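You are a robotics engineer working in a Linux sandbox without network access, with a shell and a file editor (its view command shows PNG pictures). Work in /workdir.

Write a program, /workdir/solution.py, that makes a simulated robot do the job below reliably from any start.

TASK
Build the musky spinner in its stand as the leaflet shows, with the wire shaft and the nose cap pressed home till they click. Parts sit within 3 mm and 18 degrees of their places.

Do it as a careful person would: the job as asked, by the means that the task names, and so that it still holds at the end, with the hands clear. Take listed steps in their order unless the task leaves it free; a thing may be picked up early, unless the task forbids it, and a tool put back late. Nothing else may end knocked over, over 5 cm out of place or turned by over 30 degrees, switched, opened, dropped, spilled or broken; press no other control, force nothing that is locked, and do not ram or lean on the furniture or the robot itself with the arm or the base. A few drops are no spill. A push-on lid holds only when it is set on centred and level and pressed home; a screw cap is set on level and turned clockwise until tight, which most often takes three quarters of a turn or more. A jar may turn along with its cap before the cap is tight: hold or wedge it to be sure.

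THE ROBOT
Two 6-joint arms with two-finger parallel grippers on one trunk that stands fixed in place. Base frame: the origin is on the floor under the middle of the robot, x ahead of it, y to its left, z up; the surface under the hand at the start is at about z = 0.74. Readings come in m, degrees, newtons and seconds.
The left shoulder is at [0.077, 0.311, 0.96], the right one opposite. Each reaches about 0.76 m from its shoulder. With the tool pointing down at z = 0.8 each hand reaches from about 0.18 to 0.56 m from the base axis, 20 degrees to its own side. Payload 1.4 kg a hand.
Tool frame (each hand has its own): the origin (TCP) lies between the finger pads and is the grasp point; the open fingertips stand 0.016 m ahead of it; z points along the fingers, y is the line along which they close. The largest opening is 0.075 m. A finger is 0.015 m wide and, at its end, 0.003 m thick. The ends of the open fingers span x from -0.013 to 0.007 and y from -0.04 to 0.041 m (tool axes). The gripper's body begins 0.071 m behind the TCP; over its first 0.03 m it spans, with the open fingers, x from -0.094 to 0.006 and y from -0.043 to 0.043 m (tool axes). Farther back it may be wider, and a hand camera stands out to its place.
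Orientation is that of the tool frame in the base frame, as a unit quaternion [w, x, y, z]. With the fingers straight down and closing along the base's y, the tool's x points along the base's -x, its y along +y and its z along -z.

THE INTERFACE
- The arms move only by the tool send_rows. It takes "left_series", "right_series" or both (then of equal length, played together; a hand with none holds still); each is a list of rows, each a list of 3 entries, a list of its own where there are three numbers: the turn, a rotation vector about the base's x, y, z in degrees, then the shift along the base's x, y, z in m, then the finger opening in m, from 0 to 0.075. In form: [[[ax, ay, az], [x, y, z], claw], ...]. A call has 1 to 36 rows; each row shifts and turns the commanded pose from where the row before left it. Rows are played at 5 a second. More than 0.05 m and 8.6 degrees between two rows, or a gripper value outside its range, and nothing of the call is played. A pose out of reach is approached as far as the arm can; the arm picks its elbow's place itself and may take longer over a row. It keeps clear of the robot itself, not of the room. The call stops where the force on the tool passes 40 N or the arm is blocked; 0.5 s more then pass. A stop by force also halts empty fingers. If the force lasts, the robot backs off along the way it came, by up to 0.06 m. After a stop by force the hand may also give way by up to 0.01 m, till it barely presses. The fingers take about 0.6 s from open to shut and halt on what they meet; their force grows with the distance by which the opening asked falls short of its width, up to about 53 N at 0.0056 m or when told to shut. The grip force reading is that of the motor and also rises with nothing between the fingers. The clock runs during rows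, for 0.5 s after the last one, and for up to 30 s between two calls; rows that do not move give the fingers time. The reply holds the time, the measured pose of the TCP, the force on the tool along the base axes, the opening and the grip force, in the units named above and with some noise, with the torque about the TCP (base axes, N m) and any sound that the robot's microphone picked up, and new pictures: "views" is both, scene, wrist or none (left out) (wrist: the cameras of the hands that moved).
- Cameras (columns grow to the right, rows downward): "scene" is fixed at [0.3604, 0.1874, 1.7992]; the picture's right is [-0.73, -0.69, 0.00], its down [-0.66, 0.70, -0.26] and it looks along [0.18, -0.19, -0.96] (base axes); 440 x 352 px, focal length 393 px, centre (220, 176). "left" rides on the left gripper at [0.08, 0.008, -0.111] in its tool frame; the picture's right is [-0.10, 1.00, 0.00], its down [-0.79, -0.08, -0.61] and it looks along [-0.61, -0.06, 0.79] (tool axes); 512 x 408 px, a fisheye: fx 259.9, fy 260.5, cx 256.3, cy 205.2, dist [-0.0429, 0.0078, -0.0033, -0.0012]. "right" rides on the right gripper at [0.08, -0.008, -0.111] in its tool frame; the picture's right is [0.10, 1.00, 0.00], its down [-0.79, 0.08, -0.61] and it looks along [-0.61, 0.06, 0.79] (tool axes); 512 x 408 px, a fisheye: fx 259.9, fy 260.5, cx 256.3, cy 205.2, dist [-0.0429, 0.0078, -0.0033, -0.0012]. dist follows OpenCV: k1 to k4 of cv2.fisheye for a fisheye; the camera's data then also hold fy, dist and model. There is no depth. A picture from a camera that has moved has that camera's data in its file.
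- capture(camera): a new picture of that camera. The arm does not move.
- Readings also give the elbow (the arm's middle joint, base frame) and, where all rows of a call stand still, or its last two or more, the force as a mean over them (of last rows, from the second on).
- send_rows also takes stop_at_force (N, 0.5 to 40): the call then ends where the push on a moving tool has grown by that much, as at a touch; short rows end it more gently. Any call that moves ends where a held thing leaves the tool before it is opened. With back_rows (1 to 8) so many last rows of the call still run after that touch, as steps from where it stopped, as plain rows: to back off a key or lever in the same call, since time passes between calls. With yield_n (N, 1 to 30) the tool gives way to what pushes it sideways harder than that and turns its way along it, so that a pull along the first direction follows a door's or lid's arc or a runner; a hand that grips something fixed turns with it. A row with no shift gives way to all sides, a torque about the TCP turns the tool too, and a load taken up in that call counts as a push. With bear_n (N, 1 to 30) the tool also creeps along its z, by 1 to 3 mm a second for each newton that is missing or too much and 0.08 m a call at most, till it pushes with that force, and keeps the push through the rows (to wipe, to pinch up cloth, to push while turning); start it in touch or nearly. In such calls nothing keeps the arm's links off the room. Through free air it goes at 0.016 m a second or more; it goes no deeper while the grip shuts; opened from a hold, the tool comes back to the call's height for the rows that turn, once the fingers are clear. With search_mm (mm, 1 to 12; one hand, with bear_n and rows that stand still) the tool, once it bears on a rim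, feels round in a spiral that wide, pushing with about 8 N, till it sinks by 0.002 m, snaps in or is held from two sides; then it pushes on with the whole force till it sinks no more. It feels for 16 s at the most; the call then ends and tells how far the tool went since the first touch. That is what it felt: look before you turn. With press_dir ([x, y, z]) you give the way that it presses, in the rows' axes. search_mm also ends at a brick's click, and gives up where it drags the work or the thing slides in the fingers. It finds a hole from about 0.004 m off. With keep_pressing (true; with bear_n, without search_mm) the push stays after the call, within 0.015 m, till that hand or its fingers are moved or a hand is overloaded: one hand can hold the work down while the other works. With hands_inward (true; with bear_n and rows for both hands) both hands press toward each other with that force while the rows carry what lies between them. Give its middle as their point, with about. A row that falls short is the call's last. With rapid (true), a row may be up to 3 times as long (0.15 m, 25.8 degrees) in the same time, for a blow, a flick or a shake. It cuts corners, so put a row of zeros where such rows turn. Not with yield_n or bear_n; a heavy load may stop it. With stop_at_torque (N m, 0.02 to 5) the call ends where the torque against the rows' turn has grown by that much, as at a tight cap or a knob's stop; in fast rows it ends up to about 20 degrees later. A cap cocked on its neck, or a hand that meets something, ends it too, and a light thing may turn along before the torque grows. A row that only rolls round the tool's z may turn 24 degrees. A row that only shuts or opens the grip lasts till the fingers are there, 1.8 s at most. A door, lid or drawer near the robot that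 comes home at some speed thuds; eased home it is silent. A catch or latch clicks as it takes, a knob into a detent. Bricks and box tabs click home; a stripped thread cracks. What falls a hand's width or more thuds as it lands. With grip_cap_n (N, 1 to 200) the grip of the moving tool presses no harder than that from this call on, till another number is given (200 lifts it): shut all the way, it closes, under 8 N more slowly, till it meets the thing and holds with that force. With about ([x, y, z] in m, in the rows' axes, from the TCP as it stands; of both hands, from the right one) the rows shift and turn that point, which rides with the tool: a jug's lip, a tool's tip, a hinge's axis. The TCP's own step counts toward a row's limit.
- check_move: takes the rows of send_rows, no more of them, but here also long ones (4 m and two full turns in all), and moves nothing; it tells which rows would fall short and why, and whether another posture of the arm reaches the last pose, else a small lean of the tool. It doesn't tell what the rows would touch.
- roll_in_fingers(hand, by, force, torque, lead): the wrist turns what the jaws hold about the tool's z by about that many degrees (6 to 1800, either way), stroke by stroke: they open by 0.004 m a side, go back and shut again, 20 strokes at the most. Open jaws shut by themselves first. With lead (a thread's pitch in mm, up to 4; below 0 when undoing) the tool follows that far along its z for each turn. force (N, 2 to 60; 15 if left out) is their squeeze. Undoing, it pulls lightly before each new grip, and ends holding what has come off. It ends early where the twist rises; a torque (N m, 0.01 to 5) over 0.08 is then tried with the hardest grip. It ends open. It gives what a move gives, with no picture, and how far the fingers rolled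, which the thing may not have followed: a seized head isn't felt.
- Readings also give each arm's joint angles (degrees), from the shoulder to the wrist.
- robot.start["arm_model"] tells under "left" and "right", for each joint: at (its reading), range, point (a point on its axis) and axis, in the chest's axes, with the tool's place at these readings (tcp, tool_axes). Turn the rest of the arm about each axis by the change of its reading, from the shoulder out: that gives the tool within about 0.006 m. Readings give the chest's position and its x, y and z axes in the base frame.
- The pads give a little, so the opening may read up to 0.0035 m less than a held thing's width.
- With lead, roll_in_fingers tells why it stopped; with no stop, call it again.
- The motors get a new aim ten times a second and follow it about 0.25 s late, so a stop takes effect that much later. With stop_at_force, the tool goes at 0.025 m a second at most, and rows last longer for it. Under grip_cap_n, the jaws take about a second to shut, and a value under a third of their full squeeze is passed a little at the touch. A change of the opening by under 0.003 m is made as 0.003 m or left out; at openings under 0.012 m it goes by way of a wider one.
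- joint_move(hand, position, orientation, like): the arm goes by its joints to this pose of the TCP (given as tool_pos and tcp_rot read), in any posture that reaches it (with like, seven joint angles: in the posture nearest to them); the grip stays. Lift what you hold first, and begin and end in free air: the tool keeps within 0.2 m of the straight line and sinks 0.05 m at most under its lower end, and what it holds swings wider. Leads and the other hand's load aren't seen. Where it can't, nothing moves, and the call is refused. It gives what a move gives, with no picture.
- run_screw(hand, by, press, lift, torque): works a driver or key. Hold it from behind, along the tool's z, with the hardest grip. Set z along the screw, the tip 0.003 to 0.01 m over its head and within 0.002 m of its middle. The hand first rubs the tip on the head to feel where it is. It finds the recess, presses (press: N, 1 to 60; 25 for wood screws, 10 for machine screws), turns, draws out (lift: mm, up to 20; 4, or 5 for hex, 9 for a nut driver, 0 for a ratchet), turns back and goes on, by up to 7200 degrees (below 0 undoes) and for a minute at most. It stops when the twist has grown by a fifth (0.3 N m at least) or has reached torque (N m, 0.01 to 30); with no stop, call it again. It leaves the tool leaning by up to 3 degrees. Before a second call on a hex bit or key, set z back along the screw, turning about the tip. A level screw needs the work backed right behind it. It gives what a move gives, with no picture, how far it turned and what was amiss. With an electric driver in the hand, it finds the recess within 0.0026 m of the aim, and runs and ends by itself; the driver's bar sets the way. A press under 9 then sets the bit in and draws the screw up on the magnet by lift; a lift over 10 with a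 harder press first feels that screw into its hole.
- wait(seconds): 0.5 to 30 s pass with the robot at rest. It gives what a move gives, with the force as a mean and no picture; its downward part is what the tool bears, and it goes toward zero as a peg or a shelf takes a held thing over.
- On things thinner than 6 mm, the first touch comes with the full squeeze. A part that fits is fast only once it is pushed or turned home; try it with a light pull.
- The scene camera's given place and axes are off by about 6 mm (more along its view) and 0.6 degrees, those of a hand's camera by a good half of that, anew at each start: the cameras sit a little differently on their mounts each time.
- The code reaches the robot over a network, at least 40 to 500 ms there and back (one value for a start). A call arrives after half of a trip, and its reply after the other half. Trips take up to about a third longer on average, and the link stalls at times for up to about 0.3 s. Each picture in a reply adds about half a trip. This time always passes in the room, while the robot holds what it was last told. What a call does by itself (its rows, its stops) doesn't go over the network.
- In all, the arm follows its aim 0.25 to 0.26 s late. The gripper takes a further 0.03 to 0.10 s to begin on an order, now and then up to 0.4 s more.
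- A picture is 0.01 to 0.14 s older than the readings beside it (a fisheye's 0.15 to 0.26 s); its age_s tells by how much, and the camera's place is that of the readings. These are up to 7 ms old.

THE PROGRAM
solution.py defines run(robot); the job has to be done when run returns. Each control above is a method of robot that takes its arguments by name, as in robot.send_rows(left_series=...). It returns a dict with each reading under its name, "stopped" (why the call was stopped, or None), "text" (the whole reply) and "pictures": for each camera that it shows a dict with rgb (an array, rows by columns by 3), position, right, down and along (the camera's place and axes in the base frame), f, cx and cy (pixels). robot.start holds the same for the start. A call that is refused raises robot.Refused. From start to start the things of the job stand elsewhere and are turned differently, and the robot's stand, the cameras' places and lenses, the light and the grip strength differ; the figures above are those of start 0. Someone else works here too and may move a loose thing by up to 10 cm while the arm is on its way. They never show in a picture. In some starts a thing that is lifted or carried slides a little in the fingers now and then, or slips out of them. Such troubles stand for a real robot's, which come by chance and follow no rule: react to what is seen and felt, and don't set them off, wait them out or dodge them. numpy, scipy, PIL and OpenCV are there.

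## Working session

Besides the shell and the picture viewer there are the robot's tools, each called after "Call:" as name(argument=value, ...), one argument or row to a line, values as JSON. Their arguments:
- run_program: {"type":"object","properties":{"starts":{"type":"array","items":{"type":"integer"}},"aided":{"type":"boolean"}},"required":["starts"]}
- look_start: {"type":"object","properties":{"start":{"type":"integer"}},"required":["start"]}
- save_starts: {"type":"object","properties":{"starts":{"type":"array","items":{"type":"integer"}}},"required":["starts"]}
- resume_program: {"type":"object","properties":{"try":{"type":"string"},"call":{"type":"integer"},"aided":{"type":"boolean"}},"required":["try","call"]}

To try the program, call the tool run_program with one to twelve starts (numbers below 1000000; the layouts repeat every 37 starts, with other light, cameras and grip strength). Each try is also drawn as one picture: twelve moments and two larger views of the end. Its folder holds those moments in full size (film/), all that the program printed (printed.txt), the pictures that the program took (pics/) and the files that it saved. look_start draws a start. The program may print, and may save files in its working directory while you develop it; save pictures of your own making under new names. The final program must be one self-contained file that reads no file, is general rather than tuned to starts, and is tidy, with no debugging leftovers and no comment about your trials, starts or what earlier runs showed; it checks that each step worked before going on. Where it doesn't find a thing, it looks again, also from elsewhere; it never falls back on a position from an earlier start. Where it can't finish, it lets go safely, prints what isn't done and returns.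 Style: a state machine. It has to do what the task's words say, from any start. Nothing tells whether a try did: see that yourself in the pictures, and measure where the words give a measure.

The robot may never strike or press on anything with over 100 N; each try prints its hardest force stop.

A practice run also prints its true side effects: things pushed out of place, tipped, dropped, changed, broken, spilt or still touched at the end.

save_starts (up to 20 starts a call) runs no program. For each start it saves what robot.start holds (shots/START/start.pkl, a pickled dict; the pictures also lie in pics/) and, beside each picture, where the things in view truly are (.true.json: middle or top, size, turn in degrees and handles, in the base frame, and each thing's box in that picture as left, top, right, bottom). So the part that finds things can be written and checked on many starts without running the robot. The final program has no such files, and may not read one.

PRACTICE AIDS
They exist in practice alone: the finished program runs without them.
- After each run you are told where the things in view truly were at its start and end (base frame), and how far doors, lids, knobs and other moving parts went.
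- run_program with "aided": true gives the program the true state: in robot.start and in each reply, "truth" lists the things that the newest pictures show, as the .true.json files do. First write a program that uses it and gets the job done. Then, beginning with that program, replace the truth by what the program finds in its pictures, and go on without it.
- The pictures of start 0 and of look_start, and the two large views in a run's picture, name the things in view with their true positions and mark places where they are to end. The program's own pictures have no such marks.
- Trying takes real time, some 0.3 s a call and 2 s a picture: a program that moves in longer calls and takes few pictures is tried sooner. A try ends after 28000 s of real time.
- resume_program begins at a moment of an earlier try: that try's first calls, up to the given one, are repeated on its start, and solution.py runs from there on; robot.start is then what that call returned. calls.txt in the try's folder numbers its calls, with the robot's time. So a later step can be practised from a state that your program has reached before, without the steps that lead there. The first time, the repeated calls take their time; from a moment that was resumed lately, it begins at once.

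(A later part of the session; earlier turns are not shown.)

```bash
cd /workdir && cat src/f_plan.py
```

```text
# ---------------------------------------------------------------- how to hold a part and where to put it

STANDOFF, LIFT, EASE = 30 * MM, 36 * MM, 4 * MM
MOST_ATTEMPTS = 12
TANG = 18.5 * MM
TIP = STAND.height + WIRE_LENGTH


def seat_height(design):
    """The height of a part's foot over the stand's foot, once it is built in."""
    if design is NOSE:
        return TIP - 10.5 * MM
    return STAND.height + sum(d.height for d in LEAFLET[:LEAFLET.index(design)])


def entry_height(design):
    """The height of a part's foot when it begins to enter."""
    return STAND.height + TANG if design is SHAFT else TIP


def hover_height(design):
    """The height of a part's foot at which all of it is well above what it goes onto."""
    return (STAND.height if design is SHAFT else TIP) - design.points[:, 2].min() + 16 * MM


def release_height(design, held):
    """How far down a part can be carried before the wire's tip comes near the palm."""
    seat = seat_height(design) + (0 if design in PRESSED else 2.5 * MM)
    along = np.arange(0, TIP - seat, 2 * MM)
    near = PALM.distance(apply(held, along[:, None] * UP)) < 6 * MM
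    return TIP - along[near.argmax()] if near.any() and design is not SHAFT else seat


class Grasp:
    """A way for one hand to take a part: the tool's axes R, and the point of the part that the pads meet.

    normal: that of the blade, if one is pinched. held: the part's pose in the tool's frame once it is gripped."""

    def __init__(self, hand, R, part, point, width, normal=None):
        self.hand, self.point, self.width, self.normal = hand, point, width, normal
        self.opening = width + (13 if normal is None else 17) * MM
        T = pose(apply(part, point) - R @ PAD, R)
        tips = apply(T, [(x, y * (self.opening / 2 + 0.002), 0.0137) for x in (-0.0045, 0.007) for y in (-1, 1)])
        self.short = max(0, (ground(tips) + 0.8 * MM - tips[:, 2]).max() / -R[2, 2])
        self.T = backed(T, self.short)
        self.approach = inverse(part) @ self.T
        self.held = self.closed(inverse(self.approach))
        self.q = self.cost = None

    def closed(self, held):
        """Where the closing fingers take a part that lies like this between them."""
        point, R = apply(held, self.point), np.eye(3)
        if self.normal is not None:
            normal = held[:3, :3] @ self.normal
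            R = turn_onto(normal * np.sign(normal[1]), [0, 1, 0])
        return pose(point * [1, 0, 1], R) @ pose(-point) @ held


def body_grasps(hand, design, part, rolls):
    """Grasps across a part's bore, each with a cost."""
    for azimuth, (rank, lean), roll in itertools.product(range(0, 360, 10), enumerate(design.leans), rolls):
        R = part[:3, :3] @ tool_axes(azimuth * DEG, lean * DEG, roll * DEG)
        if R[2, 2] < -0.42 and abs(R[2, 1]) < 0.4:
            cost = 3 * abs(R[2, 1]) + (0.25 * rank if part[2, 2] > 0.7 else abs(lean - 85) / 30)
            yield cost, Grasp(hand, R, part, UP * design.pinch_height, design.width)


def blade_grasps(hand, design, part):
    """Grasps of a blade of a lying spoon by its faces, each with a cost. A flat, rolled hand reaches farthest."""
    pitches, rolls, shifts = (0, 15, 28, 38, 46, 52, 58), (*range(-45, 46, 15), 180), (0, -0.007, 0.007)
    if hand.span(part[:3, 3]) > 0.66:
        pitches, rolls, shifts = (38, 46, 52, 58, 64, 70), range(-90, 91, 10), shifts + (-0.011, 0.011)
    for blade in design.pieces[1:]:
        middle = blade.points.mean(0)
        along, _, normal = np.linalg.svd(blade.points - middle)[2]
        heading = yaw_of(part[:3, :3] @ normal)
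        for turn, pitch, roll in itertools.product(range(0, 360, 15), pitches, rolls):
            R = tool_axes(heading + turn * DEG, pitch * DEG, roll * DEG)
            askew = math.acos(min(1, abs(R[:, 1] @ part[:3, :3] @ normal))) / DEG
            if askew < 42 and (roll < 180 or pitch < 40) and (pitch or not roll):
                for shift in shifts:
                    yield (1 + (askew / 15) ** 2 + abs(shift) / 0.01 + pitch / 60,
                           Grasp(hand, R, part, middle + shift * along + 2 * MM * part[2, :3], 1.5 * MM, normal))


class Planner:
    """Chooses grasps and places that the arms can reach without touching anything."""

    def __init__(self, bench):
        self.bench = bench
        self.spoon_yaw, self.used, self.attempts = None, [], []

    def note_attempt(self, design, grasp):
        self.attempts.append((design, grasp.T))
        if sum(d is design for d, _ in self.attempts) > MOST_ATTEMPTS:
            raise Trouble(f'the {design.name} has been taken up too often')

    def repeats(self, design, grasp):
        """How often much the same grasp has been tried."""
        return sum(d is design and np.linalg.norm(difference(T, grasp.T) / np.repeat([0.015, 0.5], 3)) < 1
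                   for d, T in self.attempts)

    def grasps(self, design, part, suits=None):
        """Clear grasps of a part at that pose, the best first.

        suits gives a further cost for building the part in, or None; without it any grasp will do."""
        options = []
        for hand in self.bench.hands:
            if hand.span(part[:3, 3]) < 0.78:
                options += body_grasps(hand, design, part, (0,) if suits else (0, 180))
                if not suits and design.bladed and part[2, 2] < 0.7:
                    options += blade_grasps(hand, design, part)
        queue = [(cost + self.repeats(design, grasp), k, grasp) for k, (cost, grasp) in enumerate(options)
                 if grasp.short < 2.6 * MM and grasp.hand.span(apply(grasp.T, [-0.044, 0, -0.167])) < 0.63]
        heapq.heapify(queue)
        itself = [skin_of(self.bench.things[design].pieces, part)]

        @functools.cache
        def rooms(hand, opening, width):
            return (self.bench.room(hand, opening, [design], alone=True, extra=itself),
                    self.bench.room(hand, width + 4 * MM, [design], alone=True))

        while queue:
            cost, k, grasp = heapq.heappop(queue)
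            if grasp.cost is not None:
                yield grasp
                continue
            reached = grasp.q is not None
            if reached:
                further = suits(grasp) if suits else 0
            else:
                further = self.reach(grasp, *rooms(grasp.hand, grasp.opening, grasp.width))
            if further is not None:
                grasp.cost = cost + further if reached else None
                heapq.heappush(queue, (cost + further, k, grasp))

    @staticmethod
    def reach(grasp, room, closing):
        """Sets the joint angles just short of a grasp; gives a cost for posture and narrow gaps, or None.

        room is that of the open fingers, closing that of the nearly shut ones among the other things."""
        hand, q = grasp.hand, grasp.hand.solve(grasp.T)
        if q is None or min(room.of_tool(backed(grasp.T, s), EASE) for s in (0, 0.008, 0.018)) < 4.2 * MM:
            return None
        if closing.of_tool(grasp.T, EASE) < 4.2 * MM:
            return None
        ready = hand.solve(backed(grasp.T, STANDOFF), q)
        if ready is None or hand.solve(shifted(grasp.T, LIFT * UP), q) is None:
            return None
        gaps = np.array([room.of_arm(q, EASE), room.of_arm(ready)]) / MM
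        if gaps[0] < 3 or gaps[1] < 6.5:
            return None
        grasp.q = ready
        return hand.chain.strain(q) + 0.5 * q[1] ** 2 + np.maximum(0, [9, 16] - gaps) @ [0.25, 0.12]

    # -- at the stand

    def yaws(self, design):
        """The turns about the wire that suit a part, each with a cost: the spoons hang in line, left to right."""
        if design is LARGE_SPOON:
            return [((side + off) * DEG, abs(off) / 20) for side in (90, -90) for off in (0, -6, 6, -12, 12)]
        if design is SMALL_SPOON:
            along = math.pi / 2 if self.spoon_yaw is None else self.spoon_yaw
            return [(along + side + off * DEG, abs(off) / 4) for side in (0, math.pi) for off in (0, -5, 5)]
        return [(a * DEG, 0) for a in range(0, 360, 10)]

    def turn_at_stand(self, design, hand, held):
        """The least cost of building a held part in, and its turn about the wire then; None if it cannot be done."""
        place, lowest = self.bench.things[STAND].p, release_height(design, held)
        options = []
        for yaw, extra in self.yaws(design):
            poses = [pose(place + UP * z, yawed(yaw)) @ inverse(held) for z in (hover_height(design), lowest)]
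            swerve = abs(wrap(yaw_of(poses[0][:3, 2] + poses[0][:3, 0]) - hand.bearing(place)))
            if swerve < 80 * DEG:
                options.append((extra + swerve ** 2, yaw, poses))
        room = self.bench.room(hand, design.width + 13 * MM, [design, STAND], alone=True, cargo=False,
                               extra=[STAND.pieces[1].skin + place])
        turns = []
        for cost, yaw, poses in sorted(options, key=first):
            if turns and (design not in PRESSED or cost > min(turns)[0] - 0.5):
                break
            postures = [hand.solve(T) for T in poses]
            if all(q is not None for q in postures) and room.of_arm(postures[1]) > 8 * MM:
                cost += max(hand.chain.strain(q) for q in postures) + (lowest - seat_height(design)) / 0.1
                turns.append((cost + (0.25 * (32 - hand.strength(postures[1])) if design in PRESSED else 0), yaw))
        return min(turns, default=None)

    def building_grasp(self, design, part):
        """The best grasp with which a part at that pose can be built in, or None."""
        def suits(grasp):
            turn = self.turn_at_stand(design, grasp.hand, grasp.held)
            return turn and turn[0]

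        return next(self.grasps(design, part, suits), None)

    def post(self, watcher, point, facing, elevations, swept):
        """Joint angles from which a hand sees a point closely while the other one works there, or None.

        facing: the heading of the working hand. swept: the points that it passes through."""
        room = self.bench.room(watcher, WIDE, alone=True, extra=swept)
        options = []
        for turn, distance, (rank, elevation), aside in itertools.product(
                range(45, 140, 10), (0.19, 0.215, 0.25, 0.3), enumerate(elevations), (0, -20, 20)):
            cost = abs(turn - 103) / 20 + distance / 0.03 + 0.4 * rank + abs(aside) / 40
            options.append((cost, facing - watcher.side * turn * DEG, distance, elevation * DEG, aside * DEG))
        fingers = gripper(WIDE)
        for _, heading, distance, elevation, aside in sorted(options):
            sight = yawed(heading) @ [math.cos(elevation), 0, -math.sin(elevation)]
            R = tool_axes(heading + aside, (68 if aside else 50) * DEG - elevation)
            T = pose(point - distance * sight - R @ watcher.mount[:3, 3], R)
            rays = unit(apply(inverse(T), point + np.outer([-0.01, 0.01, 0.03], UP)) - watcher.mount[:3, 3])
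            if all(np.isinf(f.meets(watcher.mount[:3, 3], rays)).all() for f in fingers) and room.of_tool(T) > 0.014:
                q = watcher.solve(T)
                if q is not None and room.of_arm(q) > 0.014:
                    return q
        return None

    # -- setting things elsewhere

    def awkwardness(self, places):
        """How far places of the stand lie outside the range in which both arms work well."""
        spans = np.array([hand.span(places) for hand in self.bench.hands])
        return np.maximum(spans - 0.5, 0.4 - spans).max(0)

    def clearance(self, places, *without):
        """The level distance from places to the nearest thing."""
        return cKDTree(self.bench.obstacles(*without)[:, :2]).query(np.asarray(places)[..., :2])[0]

    def neighbour(self, design):
        """The loose part that lies nearest to a part, and its distance."""
        things = self.bench.things
        skins = {d: skin_of(body.pieces, body.T) for d, body in things.items()}
        gaps = [(cdist(skins[design], skins[d]).min(), d) for d in things
                if d not in (design, STAND) and not self.bench.seated(d)]
        return min(gaps, key=first, default=(np.inf, None))[::-1]

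    def stand_place(self):
        """Where the stand should be, preferring places that are free of loose parts."""
        places = np.array([(x, y, 0) for x in range(-112, 100, 8) for y in range(-56, 57, 8)]) * MM
        places = places[self.clearance(places, STAND, SKIRT, LARGE_SPOON, SMALL_SPOON) > 0.066]
        cost = (self.awkwardness(places) + 0.025 * (self.clearance(places, STAND) < 0.07)
                + 0.05 * np.linalg.norm(places - self.bench.things[STAND].p, axis=1))
        return places[cost.argmin()]

    def free_places(self, design, near, hands, reserved=None):
        """Roomy places on the board within easy reach, the best first; those tried before count less."""
        places = np.array([(x, y, 0) for x in range(-135, 136, 15) for y in range(-240, 241, 15)]) * MM
        gaps = self.clearance(places, design)
        if reserved is not None:
            gaps = np.minimum(gaps, np.linalg.norm(places - reserved, axis=1) - 0.06)
        spans = np.min([np.abs(hand.span(places) - 0.42) for hand in hands], 0)
        cost = spans / 0.1 + np.linalg.norm(places - near, axis=1) / 0.5 - np.minimum(gaps, 0.07) / 0.02
        cost += sum(np.linalg.norm(places - place, axis=1) < 0.035 for d, place in self.used if d is design)
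        cost[gaps < 0.038] = np.inf
        chosen = []
        while len(chosen) < 6 and np.isfinite(cost.min()):
            chosen.append(places[cost.argmin()])
            cost[np.linalg.norm(places - chosen[-1], axis=1) < 0.04] = np.inf
        return chosen

    def can_set_down(self, design, grasp, T):
        postures = [grasp.hand.solve(T)]
        if postures[0] is None:
            return False
        postures += [grasp.hand.solve(P, postures[0]) for P in (backed(T, STANDOFF), shifted(T, LIFT * UP))]
        room = self.bench.room(grasp.hand, grasp.opening, [design], alone=True, cargo=False)
        return room.of_tool(T, EASE) > 4 * MM and all(q is not None and room.of_arm(q, EASE) > 3 * MM for q in postures)

    def shift(self, design, places, build=False):
        """A grasp of a thing, and the tool's pose that sets it down at one of the places.

        build: it is to lie there so that it can be taken and built in."""
        part = self.bench.things[design].T
        grasps = list(itertools.islice(self.grasps(design, part), 16))
        targets = []
        for (cost, level), (rank, place), turn in itertools.product(ways_to_rest(design, part[:3, :3]),
                                                                    enumerate(places), range(-180, 180, 20)):
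            target = resting(design, place, yawed(turn * DEG) @ level)
            outward = min(self.bench.hands, key=lambda hand: hand.span(place)).bearing(place)
            askew = abs(wrap(yaw_of(target[:3, 2]) - outward)) if level[2, 2] < 0.7 else 0
            targets.append((cost + askew + 0.3 * rank + abs(turn) / 200, len(targets), target))
        plans = []
        for _, _, target in sorted(targets):
            grasp = next((g for g in grasps if self.can_set_down(design, g, target @ inverse(g.held))), None)
            if grasp:
                then = self.building_grasp(design, target) if build else grasp
                plans.append((then.cost if then else 99, len(plans), grasp, target))
                if not build or min(plans)[0] < 1.5 + 0.25 * len(plans) or len(plans) == 24:
                    break
        if plans:
            _, _, grasp, target = min(plans)
            self.used.append((design, middle_of(design, target)))
            return grasp, target @ inverse(grasp.held)
        if not grasps or design is STAND:
            raise Trouble(f'the {design.name} cannot be taken')
        return grasps[0], self.drop_off(design, grasps[0], grasps[0].held)

    def drop_off(self, design, grasp, held):
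        """The tool's pose that lets a part go just over a free place, however it sits in the fingers."""
        hand = grasp.hand
        points = np.vstack([hand.hull(grasp.opening), apply(held, design.points)])
        for place, pitch, turn in itertools.product(self.free_places(design, grasp.T[:3, 3], [hand]),
                                                    (40, 20, 0), (0, 40, -40)):
            R = tool_axes(hand.bearing(place) + turn * DEG, pitch * DEG)
            T = pose(place - R @ PAD * [1, 1, 0] + UP * (5 * MM - (points @ R[2]).min()), R)
            if self.can_set_down(design, grasp, T):
                return T
        raise Trouble(f'there is no room to put the {design.name} down')
```

```bash
cd /workdir && cat src/d_hand.py
```

```text
# ---------------------------------------------------------------- one arm

class Trouble(Exception):
    """A step did not work out; the state machine decides what to try next."""


class NoWay(Trouble):
    """An arm has no clear way to where it should go, or has fallen short of it."""


class Hand:
    """An arm with its gripper and camera. Poses are true ones, in the frame of the board."""
    # Errors between readings and truth: joint zeros, place of the shoulder, tool, sag, gear play.
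    USUAL = np.concatenate([np.zeros(10), [-0.7 * DEG], np.zeros(7), np.radians([.04, .05, .25, -.11, -.03, -.035])])
    SPREAD = np.concatenate([np.radians([4, 1, 1, 3, 3, 3]), [.04, .04, .003], np.radians([.5, .5, .01]),
                             [.0007] * 3, np.radians([.15] * 3), np.radians([.02, .03, .15, .03, .02, .02])])
    PLAY = 0.125 * DEG
    FRICTION = np.radians([.1, .24, .14, .14, .06, .05])
    STIFFNESS = np.array([80.0, 80.0, 80.0, 10.0, 10.0, 10.0])

    def __init__(self, robot, name):
        self.robot, self.name = robot, name
        self.side = 1 if name == 'left' else -1
        self.chain = Chain(self.side)
        self.frame = pose()
        self.errors, self.drift = self.USUAL.copy(), pose()
        self.q, self.play = None, np.zeros(6)
        self.load, self.way = np.zeros(6), np.zeros(6)
        self.read(robot.start)
        self.aim, self.claw = self.q.copy(), WIDE
        self.mount = inverse(self.chain.forward(self.q)) @ self.camera_as_read(robot.start['pictures'][name])
        self.held, self.burden, self.clicked, self.trail = None, 0.0, False, []

    @staticmethod
    def camera_as_read(picture):
        U, _, V = np.linalg.svd(np.array([picture['right'], picture['down'], picture['along']], float).T)
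        return pose(picture['position'], U @ V)

    def read(self, reply):
        """Takes the joint angles from a reply, sharpened by the finer readings of the tool's pose."""
        w, x, y, z = reply[self.name + '_tcp_rot']
        tool = pose(reply[self.name + '_tool_pos'], Rotation.from_quat([x, y, z, w]).as_matrix())
        q = np.radians(np.delete(reply[self.name + '_joint angles'], 2))
        T, J = self.chain.jacobian(q)
        weight = np.repeat([5.0, 0.7], 3)
        q = q + np.linalg.lstsq(np.vstack([J * weight[:, None], np.eye(6)]),
                                np.append(difference(tool, T) * weight, np.zeros(6)), rcond=None)[0]
        self.pass_through(q)
        self.opening = reply[self.name + '_opening']
        self.force = np.array(reply[self.name + '_wrist_force'])

    def pass_through(self, q):
        if self.q is not None:
            self.play = np.clip(self.play + (q - self.q) / self.PLAY, -1, 1)
        self.q = q

    # -- from readings to truth and back

    def bent(self, q, play, errors):
        """The true joint angles at these readings."""
        T, points, axes = self.chain.links(q)
        masses = np.array([1.5, 1.0, 0.45, 0.4, 0.6])
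        centres = np.vstack([(points[1:5] + points[2:]) / 2, apply(T, [-0.04, 0, -0.09])])
        outward = cross(axes[1], UP)
        torque = [9.81 * masses[j - 1:] @ ((centres[j - 1:] - points[j]) @ outward) for j in (1, 2, 3)]
        true = q + errors[:6]
        true[1:4] += errors[18:21] * torque
        true[[0, 4, 5]] += errors[21:] * play[[0, 4, 5]]
        return true

    def base(self, errors):
        shoulder = self.chain.points[0]
        return self.drift @ self.frame @ nudged(pose(shoulder), errors[6:12]) @ pose(-shoulder)

    def tool_at(self, q, play=None, errors=None):
        errors = self.errors if errors is None else errors
        true = self.bent(q, self.play if play is None else play, errors)
        return self.base(errors) @ self.chain.forward(true) @ nudged(pose(), errors[12:18])

    @property
    def T(self):
        return self.tool_at(self.q)

    @property
    def pads(self):
        return apply(self.T, PAD)

    @property
    def shoulder(self):
        return apply(self.base(self.errors), self.chain.points[0])

    def bearing(self, point):
        return yaw_of(point - self.shoulder)

    def span(self, points):
        """The level distance of points from the shoulder."""
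        return np.linalg.norm((points - self.shoulder)[..., :2], axis=-1)

    @staticmethod
    def shortfall(q):
        """How much nearer the shoulder the tool may truly be than the readings tell; it grows with the stretch."""
        return 0.35 * MM / math.sin(max(q[2] - 14 * DEG, 18 * DEG) / 2) ** 2

    def solve(self, T, near=None, slack=0.0):
        """The readings at which the tool is truly at T, or None."""
        goal = inverse(self.base(self.errors)) @ T @ inverse(nudged(pose(), self.errors[12:18]))
        true = self.chain.solve(goal, None if near is None else near + self.errors[:6], slack)
        if true is None:
            return None
        q = true - self.errors[:6]
        q = q + true - self.bent(q, self.play, self.errors)
        room = 3 * DEG + slack
        return q if ((q > Chain.LOW - room) & (q < Chain.HIGH + room)).all() else None

    def calibrate(self, misses, rounds=3):
        """Fits the errors so that misses(errors), in standard deviations, become small."""
        for _ in range(rounds):
            r = misses(self.errors)
            J = np.array([misses(self.errors + 1e-3 * d) - r for d in np.diag(self.SPREAD)]).T / 1e-3
            x, dx = (self.errors - self.USUAL) / self.SPREAD, np.zeros(len(self.SPREAD))
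            for k in range(5):
                w = 1 / (1 + ((r + J @ dx) / 2.5) ** 2) if k else np.ones(len(r))
                dx = -np.linalg.solve(J.T @ (J * w[:, None]) + np.eye(len(x)), J.T @ (w * r) + x)
            self.errors = self.errors + dx * self.SPREAD

    # -- moving

    def give(self, force, q):
        """How far the joints' aims have to lead for the pads to exert this force."""
        T, J = self.chain.jacobian(q + self.errors[:6])
        return J.T @ np.append(force, cross(T[:3, :3] @ PAD, force)) / self.STIFFNESS

    def lead(self, q):
        """How far the aims lead the joints there, for their load, their friction and what the hand carries."""
        return self.load + self.way * self.FRICTION + self.give(self.burden * UP, q)

    def rows(self, aims):
        poses = [self.chain.forward(q) for q in [self.aim] + list(aims)]
        places = np.round([T[:3, 3] - poses[0][:3, 3] for T in poses], 4)
        return [[np.degrees(difference(b, a)[3:]).tolist(), step.tolist(), float(self.claw)]
                for a, b, step in zip(poses, poses[1:], np.diff(places, axis=0))]

    def paced(self, aims):
        """The aims, with more put in wherever a step is too long for a row."""
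        steps = []
        for a, b in zip([self.aim] + list(aims), aims):
            d = difference(self.chain.forward(b), self.chain.forward(a))
            count = math.ceil(max(np.linalg.norm(d[:3]) / 0.045, np.linalg.norm(d[3:]) / (8 * DEG), 1))
            steps += list(np.linspace(a, b, count + 1)[1:])
        return steps

    def first_short(self, aims):
        """The index of the first of these aims that the robot would refuse to reach, or None."""
        verdict = self.robot.check_move(**{self.name + '_series': self.rows(aims)})
        short = re.search(r'fall short: row (\d+)', verdict['text'])
        return short and int(short[1]) - 1

    def play_rows(self, aims, hold=0, picture=False, opening=None, **options):
        """Leads the joints' aims through these angles, a row each, and reads where the arm has got to.

        hold: so many still rows follow. opening: the fingers go to it in those."""
        rows, hold = self.rows(self.paced(aims)), max(hold, 3 * picture)
        if opening not in (None, self.claw):
            self.claw, hold = opening, 6
        rows += [[[0, 0, 0], [0, 0, 0], float(self.claw)]] * hold
        lag = self.lead(self.q) - self.way * self.FRICTION
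        for aim in aims[:-2]:
            self.pass_through(np.clip(self.q, aim - lag - self.FRICTION, aim - lag + self.FRICTION))
        for k in range(0, len(rows), 36):
            views = 'wrist' if picture and k + 36 >= len(rows) else 'none'
            try:
                reply = self.robot.send_rows(**{self.name + '_series': rows[k:k + 36]}, views=views, **options)
            except self.robot.Refused as refusal:
                reply = dict(self.robot.wait(seconds=0.5), stopped=str(refusal))
            self.clicked |= re.search('heard:.*(snap|click)', reply['text']) is not None
            if reply['stopped'] or 'out of reach' in reply['text']:
                self.read(self.robot.wait(seconds=0.5))
                self.aim, self.load = self.q, -self.give(self.burden * UP, self.q)
                if not reply['stopped'] and not len(aims):
                    return reply
                raise Trouble(reply['stopped']) if reply['stopped'] else NoWay(f'the {self.name} arm falls short')
        self.read(reply)
        self.aim = aims[-1] if len(aims) else self.aim
        return reply

    def drive(self, path, free=True, **options):
        """Makes the joints follow a path. free: the tool touches nothing, so where they end tells their load."""
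        start, aims = self.q, []
        for last, q in zip([start] + path, path):
            self.way = np.clip(self.way + (q - last) / (0.25 * DEG), -1, 1)
            aims.append(q + self.lead(q))
        reply = self.play_rows(aims, **options)
        if free:
            trust = 0.9 if np.abs(self.q - start).max() > 5 * DEG else 0.55
            self.load = self.load + trust * (self.aim - self.q - self.lead(self.q))
            if np.abs(self.load).max() > 3 * DEG and not self.burden:
                self.aim, self.load = self.q + self.way * self.FRICTION, np.zeros(6)
        return reply

    def bear(self, weight):
        """Takes up a weight that rests in the fingers, or gives it back to its support, without moving it."""
        change, self.burden = self.give((weight - self.burden) * UP, self.q), weight
        if change.any():
            self.play_rows([self.aim + change * share for share in np.linspace(0.1, 1, 10)], hold=2)

    def eased(self, corners, speed):
        """A path through joint angles on straight lines of the joints, easing in and out of each."""
        path, last = [], self.q
        for q in corners:
            mid = self.chain.forward((last + q) / 2)
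            span = np.abs(difference(self.chain.forward(q), mid)) + np.abs(difference(mid, self.chain.forward(last)))
            n = math.ceil(max(np.linalg.norm(span[:3]) / speed, np.linalg.norm(span[3:]) / (5 * DEG),
                              np.abs(q - last).max() / (6 * DEG), 0.5) + 1)
            s = np.arange(1, n + 1) / n
            path += [last + (q - last) * t for t in s - 0.25 * np.sin(2 * math.pi * s) / (2 * math.pi)]
            last = q
        return path

    def follow(self, corners, speed=0.03, **options):
        path = self.eased(corners, speed)
        self.trail = (self.trail + [self.q] + corners[:-1])[-6:]
        return self.drive(path, **options)

    def allowed(self, corners):
        """Whether the robot's own care for its arms lets this one go that way."""
        path = self.eased(corners, 0.035)
        return self.first_short([q + self.lead(q) for q in path[::-1 - (len(path) - 1) // 36][::-1]]) is None

    def line(self, T, step):
        """Joint angles along the straight way of the tool to T."""
        start = self.T
        d = difference(T, start)
        n = math.ceil(max(np.linalg.norm(d[:3]) / step, np.linalg.norm(d[3:]) / (3 * DEG), 1e-3))
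        path = [self.q]
        for k in range(1, n + 1):
            path.append(self.solve(nudged(start, d * k / n), path[-1], slack=3 * DEG))
            if path[-1] is None:
                raise Trouble(f'the {self.name} arm cannot reach')
        return path[1:]

    def glide(self, T, step=0.006, **options):
        return self.drive(self.line(T, step), **options)

    def settle(self, T, within=1 * MM):
        """Goes to T, and corrects till the pads are that near to their place; it does not force its way."""
        miss = np.inf
        for _ in range(3):
            self.glide(T, 0.003)
            last, miss = miss, np.linalg.norm(self.pads - apply(T, PAD))
            if miss < within:
                break
            if miss > max(4 * MM, 0.8 * last):
                self.relax()
                raise Trouble(f'something is in the way of the {self.name} hand')

    def relax(self):
        """Takes the joints' aims back to where the joints are."""
        self.load, self.way = np.zeros(6), np.zeros(6)
        self.play_rows([self.q + self.lead(self.q)], hold=2)

    def sway(self, shifts):
        """Leads the aim through shifts from where it is, and tells where the pads are then."""
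        rest, J = self.aim, self.chain.jacobian(self.aim)[1]
        self.play_rows([rest + np.linalg.solve(J, np.append(d, [0, 0, 0])) for d in shifts], hold=2)
        return self.pads

    def stir(self, radius):
        """Leads the aim twice round a level circle, and back to its middle."""
        self.sway([yawed(k * 50 * DEG) @ [radius, 0, 0] for k in range(15)] + [np.zeros(3)])

    def strength(self, q):
        """How hard the pads can push down from these joint angles before the aims come too near the robot."""
        push, hull = self.give(-UP, q), self.hull(self.opening)
        for force in range(32, 8, -2):
            aim = q + force * push
            if (np.clip(aim, Chain.LOW, Chain.HIGH) == aim).all() and gap_to(
                    ROBOT, apply(self.chain.forward(aim), hull)) > 4 * MM:
                return force
        return 8

    def stroke(self, T, force):
        """From resting at T, pushes straight down with a force and eases off again; tells the force reached."""
        q = self.line(T, 1.0)[-1]
        rest, push = q + self.lead(q), self.give(-UP, q)
        aims = [rest + f * push for f in range(0, force + 1, 4)]
        short = self.first_short(aims + [aims[-1] + push])
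        aims = aims if short is None else aims[:max(1, short - 1)]
        self.play_rows(aims + aims[::-1], hold=1)
        return 4 * (len(aims) - 1)

    def grip(self, opening, force=200, **options):
        self.claw = float(np.clip(opening, 0, WIDE))
        return self.play_rows([], hold=3, grip_cap_n=force, **options)

    # -- seeing

    def view(self, reply=None):
        """The hand camera's picture from a reply, or a new one, at the pose that the readings give."""
        if reply is None or self.name not in reply['pictures']:
            reply = self.robot.capture(camera=self.name)
        view = View(reply['pictures'][self.name], self.T @ self.mount)
        view.hand, view.q, view.play, view.tool = self, self.q, self.play, self.T
        view.own = [Body(gripper(self.opening), self.T, weight=0)]
        return view

    def find_mount(self):
        """Places the camera on the gripper by the outlines of the open fingers."""
        picture, fits = self.robot.capture(camera=self.name)['pictures'][self.name], []
        for nearer in np.arange(-12, 13, 3) * MM:
            view = View(picture, backed(self.mount, -nearer), [3 * MM] * 3 + [0.25 * DEG] * 3)
            fingers = Body(gripper(self.opening), pose())
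            slide(view, view, [fingers], np.zeros(3), 18)
            fit([view], [fingers], (6, 4, 3))
            view.prior, view.x = self.mount, np.linalg.solve(view.basis, difference(view.T, self.mount))
            fit([view], [fingers], (3, 2, 1.5))
            fits.append((match(fingers), view.T))
        quality, mount = max(fits, key=first)
        if quality > 0.8:
            self.mount = mount
        return quality > 0.8

    # -- room

    def bones(self, q):
        """The joints of the arm from the shoulder to the gripper, and the tool's pose."""
        T, points, _ = self.chain.links(q + self.errors[:6])
        base = self.base(self.errors)
        return apply(base, points[1:]), base @ T

    def camera_box(self):
        return apply(self.mount, [0, 0, -0.01])

    def hull(self, opening):
        """Points on the gripper and its camera, in the tool's frame."""
        finger = np.vstack([p.skin for p in FINGER_PIECES]) + [0, opening / 2, 0]
        ball = self.camera_box() + 0.018 * unit([d for d in itertools.product((-1, 0, 1), repeat=3) if any(d)])
        return np.vstack([finger, finger * [1, -1, 1], ball] + [p.skin for p in HAND_PIECES])

    def cloud(self, q=None, opening=None):
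        """Points on the whole arm, for the other one to keep clear of."""
        joints, T = self.bones(self.q if q is None else q)
        spine = np.vstack([np.linspace(a, b, 7) for a, b in zip(joints, joints[1:])])
        flesh = spine[:, None] + LIMB * np.vstack([np.eye(3), -np.eye(3)])
        return np.vstack([flesh.reshape(-1, 3), apply(T, self.hull(self.opening if opening is None else opening))])

    def balls(self, q, hull):
        """Centres and radii of balls that cover the arm where the robot itself takes it to be."""
        T, joints, _ = self.chain.links(q)
        spine = np.vstack([np.linspace(a, b, 7) for a, b in zip(joints[1:], joints[2:])])
        return np.vstack([spine, apply(T, hull[::5])]), np.repeat([0.062, 0.0], [len(spine), len(hull[::5])])


class Room:
    """Distances between one arm and a cloud of points, the ground and what stands round the board."""
    LEVERS = np.array([.55, .55, .45, .27, .2, .14])

    def __init__(self, hand, points, opening, cargo=None, floor=-1.0, other=None):
        self.hand, self.points, self.opening, self.cargo, self.floor = hand, points, opening, cargo, floor
        self.hull, self.to_robot = hand.hull(opening), inverse(hand.base(hand.errors))
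        self.rival = other and other.balls(other.q, other.hull(other.opening))

    def of_tool(self, T, ease=0.0):
        """ease: so much is added to the distances of the fingertips, which are placed more exactly."""
        local = apply(inverse(T), self.points)
        local = local[(np.abs(local - [0, 0, -0.06]) < [0.14, 0.11, 0.125]).all(1)]
        gaps = [0.05]
        if len(local):
            folded = np.column_stack([local[:, 0], np.abs(local[:, 1]) - self.opening / 2, local[:, 2]])
            gaps += [piece.distance(folded).min() + ease * share for piece, share in zip(FINGER_PIECES, (1, 1, 0.5))]
            gaps += [piece.distance(local).min() for piece in HAND_PIECES]
            gaps.append(np.linalg.norm(local - self.hand.camera_box(), axis=1).min() - 0.018)
        X = apply(T, self.hull) + UP * ease * (self.hull[:, 2:] > -0.012)
        if self.cargo is not None:
            load = apply(T, self.cargo)
            near = self.points[((self.points > load.min(0) - 0.03) & (self.points < load.max(0) + 0.03)).all(1)]
            if len(near):
                gaps.append(cKDTree(load).query(near)[0].min() - 2 * MM)
            X = np.vstack([X, load])
        gaps.append((X[:, 2] - np.maximum(ground(X), self.floor)).min())
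        return min(gaps + [gap_to(KEEP_OUT, X), gap_to(ROBOT, apply(self.to_robot, X))])

    def of_arm(self, q, ease=0.0):
        joints, T = self.hand.bones(q)
        as_read = apply(self.hand.chain.forward(q), self.hull)
        gap = min(self.of_tool(T, ease), joints[:, 2].min() - 0.05, gap_to(ROBOT, as_read))
        if self.rival:
            centres, radii = self.hand.balls(q, self.hull)
            gap = min(gap, (cdist(centres, self.rival[0]) - radii[:, None] - self.rival[1]).min())
        high = self.points[self.points[:, 2] > joints[:, 2].min() - 0.1]
        if len(high):
            for a, b in zip(joints, joints[1:]):
                t = np.clip((high - a) @ (b - a) / ((b - a) @ (b - a)), 0, 1)
                gap = min(gap, np.linalg.norm(high - a - t[:, None] * (b - a), axis=1).min() - LIMB)
        return gap

    def passable(self, a, b, margins, most):
        """Whether the straight line of the joints from a to b keeps clear; the margins hold at its ends."""
        length = np.abs(b - a) @ self.LEVERS
        s = 0.0
        while s < length:
            needed = min(most, margins[0] + 4 * most * s, margins[1] + 4 * most * (length - s))
            gap = self.of_arm(a + (b - a) * s / length)
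            if gap < needed:
                return False
            s += max(gap, 0.012)
        return True

    def route(self, goal, thorough=False):
        """Corners of a clear way of the joints to the goal, with as wide a berth as can be had; or None."""
        hand = self.hand
        nodes = [hand.q, goal] + hand.trail * thorough
        for q, (up, back) in itertools.product(nodes[:2], ((.04, 0), (.1, 0), (0, .06), (.06, .1), (.16, .12))):
            T = hand.tool_at(q)
            nodes.append(hand.solve(shifted(T, up * UP - back * unit((T[:3, 3] - hand.shoulder) * [1, 1, 0])), q))
        nodes += [hand.solve(backed(hand.tool_at(q), 0.07), q) for q in nodes[:2]]
        for swing, posture in itertools.product((-15, 10, 35), ((-5, 105, 45), (15, 70, 20), (-25, 110, 40))):
            nodes.append(np.radians([swing, *posture, 90, 0]))
        way = self.shortest(nodes, 0.022) or self.shortest(nodes, 0.01)
        if way is None and thorough:
            scatter = np.random.default_rng(0).normal(size=(40, 6)) * np.linspace(0.01, 0.06, 40)[:, None]
            nodes += [np.clip(q + d / self.LEVERS, Chain.LOW, Chain.HIGH) for q in nodes[:2] for d in scatter]
            way = self.shortest(nodes, 0.008)
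        return way

    def shortest(self, nodes, most):
        """The shortest way from the first node to the second that keeps that far from things where it can."""
        nodes = [q for q in nodes if q is not None]
        margins = [self.of_arm(q) - 2 * MM for q in nodes]

        def length(a, b):
            return np.linalg.norm((nodes[a] - nodes[b]) * self.LEVERS)

        queue, done = [(0.0, 0.0, [0])], set()
        while queue:
            _, cost, way = heapq.heappop(queue)
            here = way[-1]
            if here in done or (len(way) > 1 and not self.passable(
                    nodes[way[-2]], nodes[here], (margins[way[-2]], margins[here]), most)):
                continue
            if here == 1:
                return [nodes[k] for k in way[1:]]
            done.add(here)
            for k in range(1, len(nodes)):
                if k not in done and (k == 1 or margins[k] > most / 2):
                    further = cost + length(here, k) + 0.03
                    heapq.heappush(queue, (further + length(k, 1), further, way + [k]))
        return None
```

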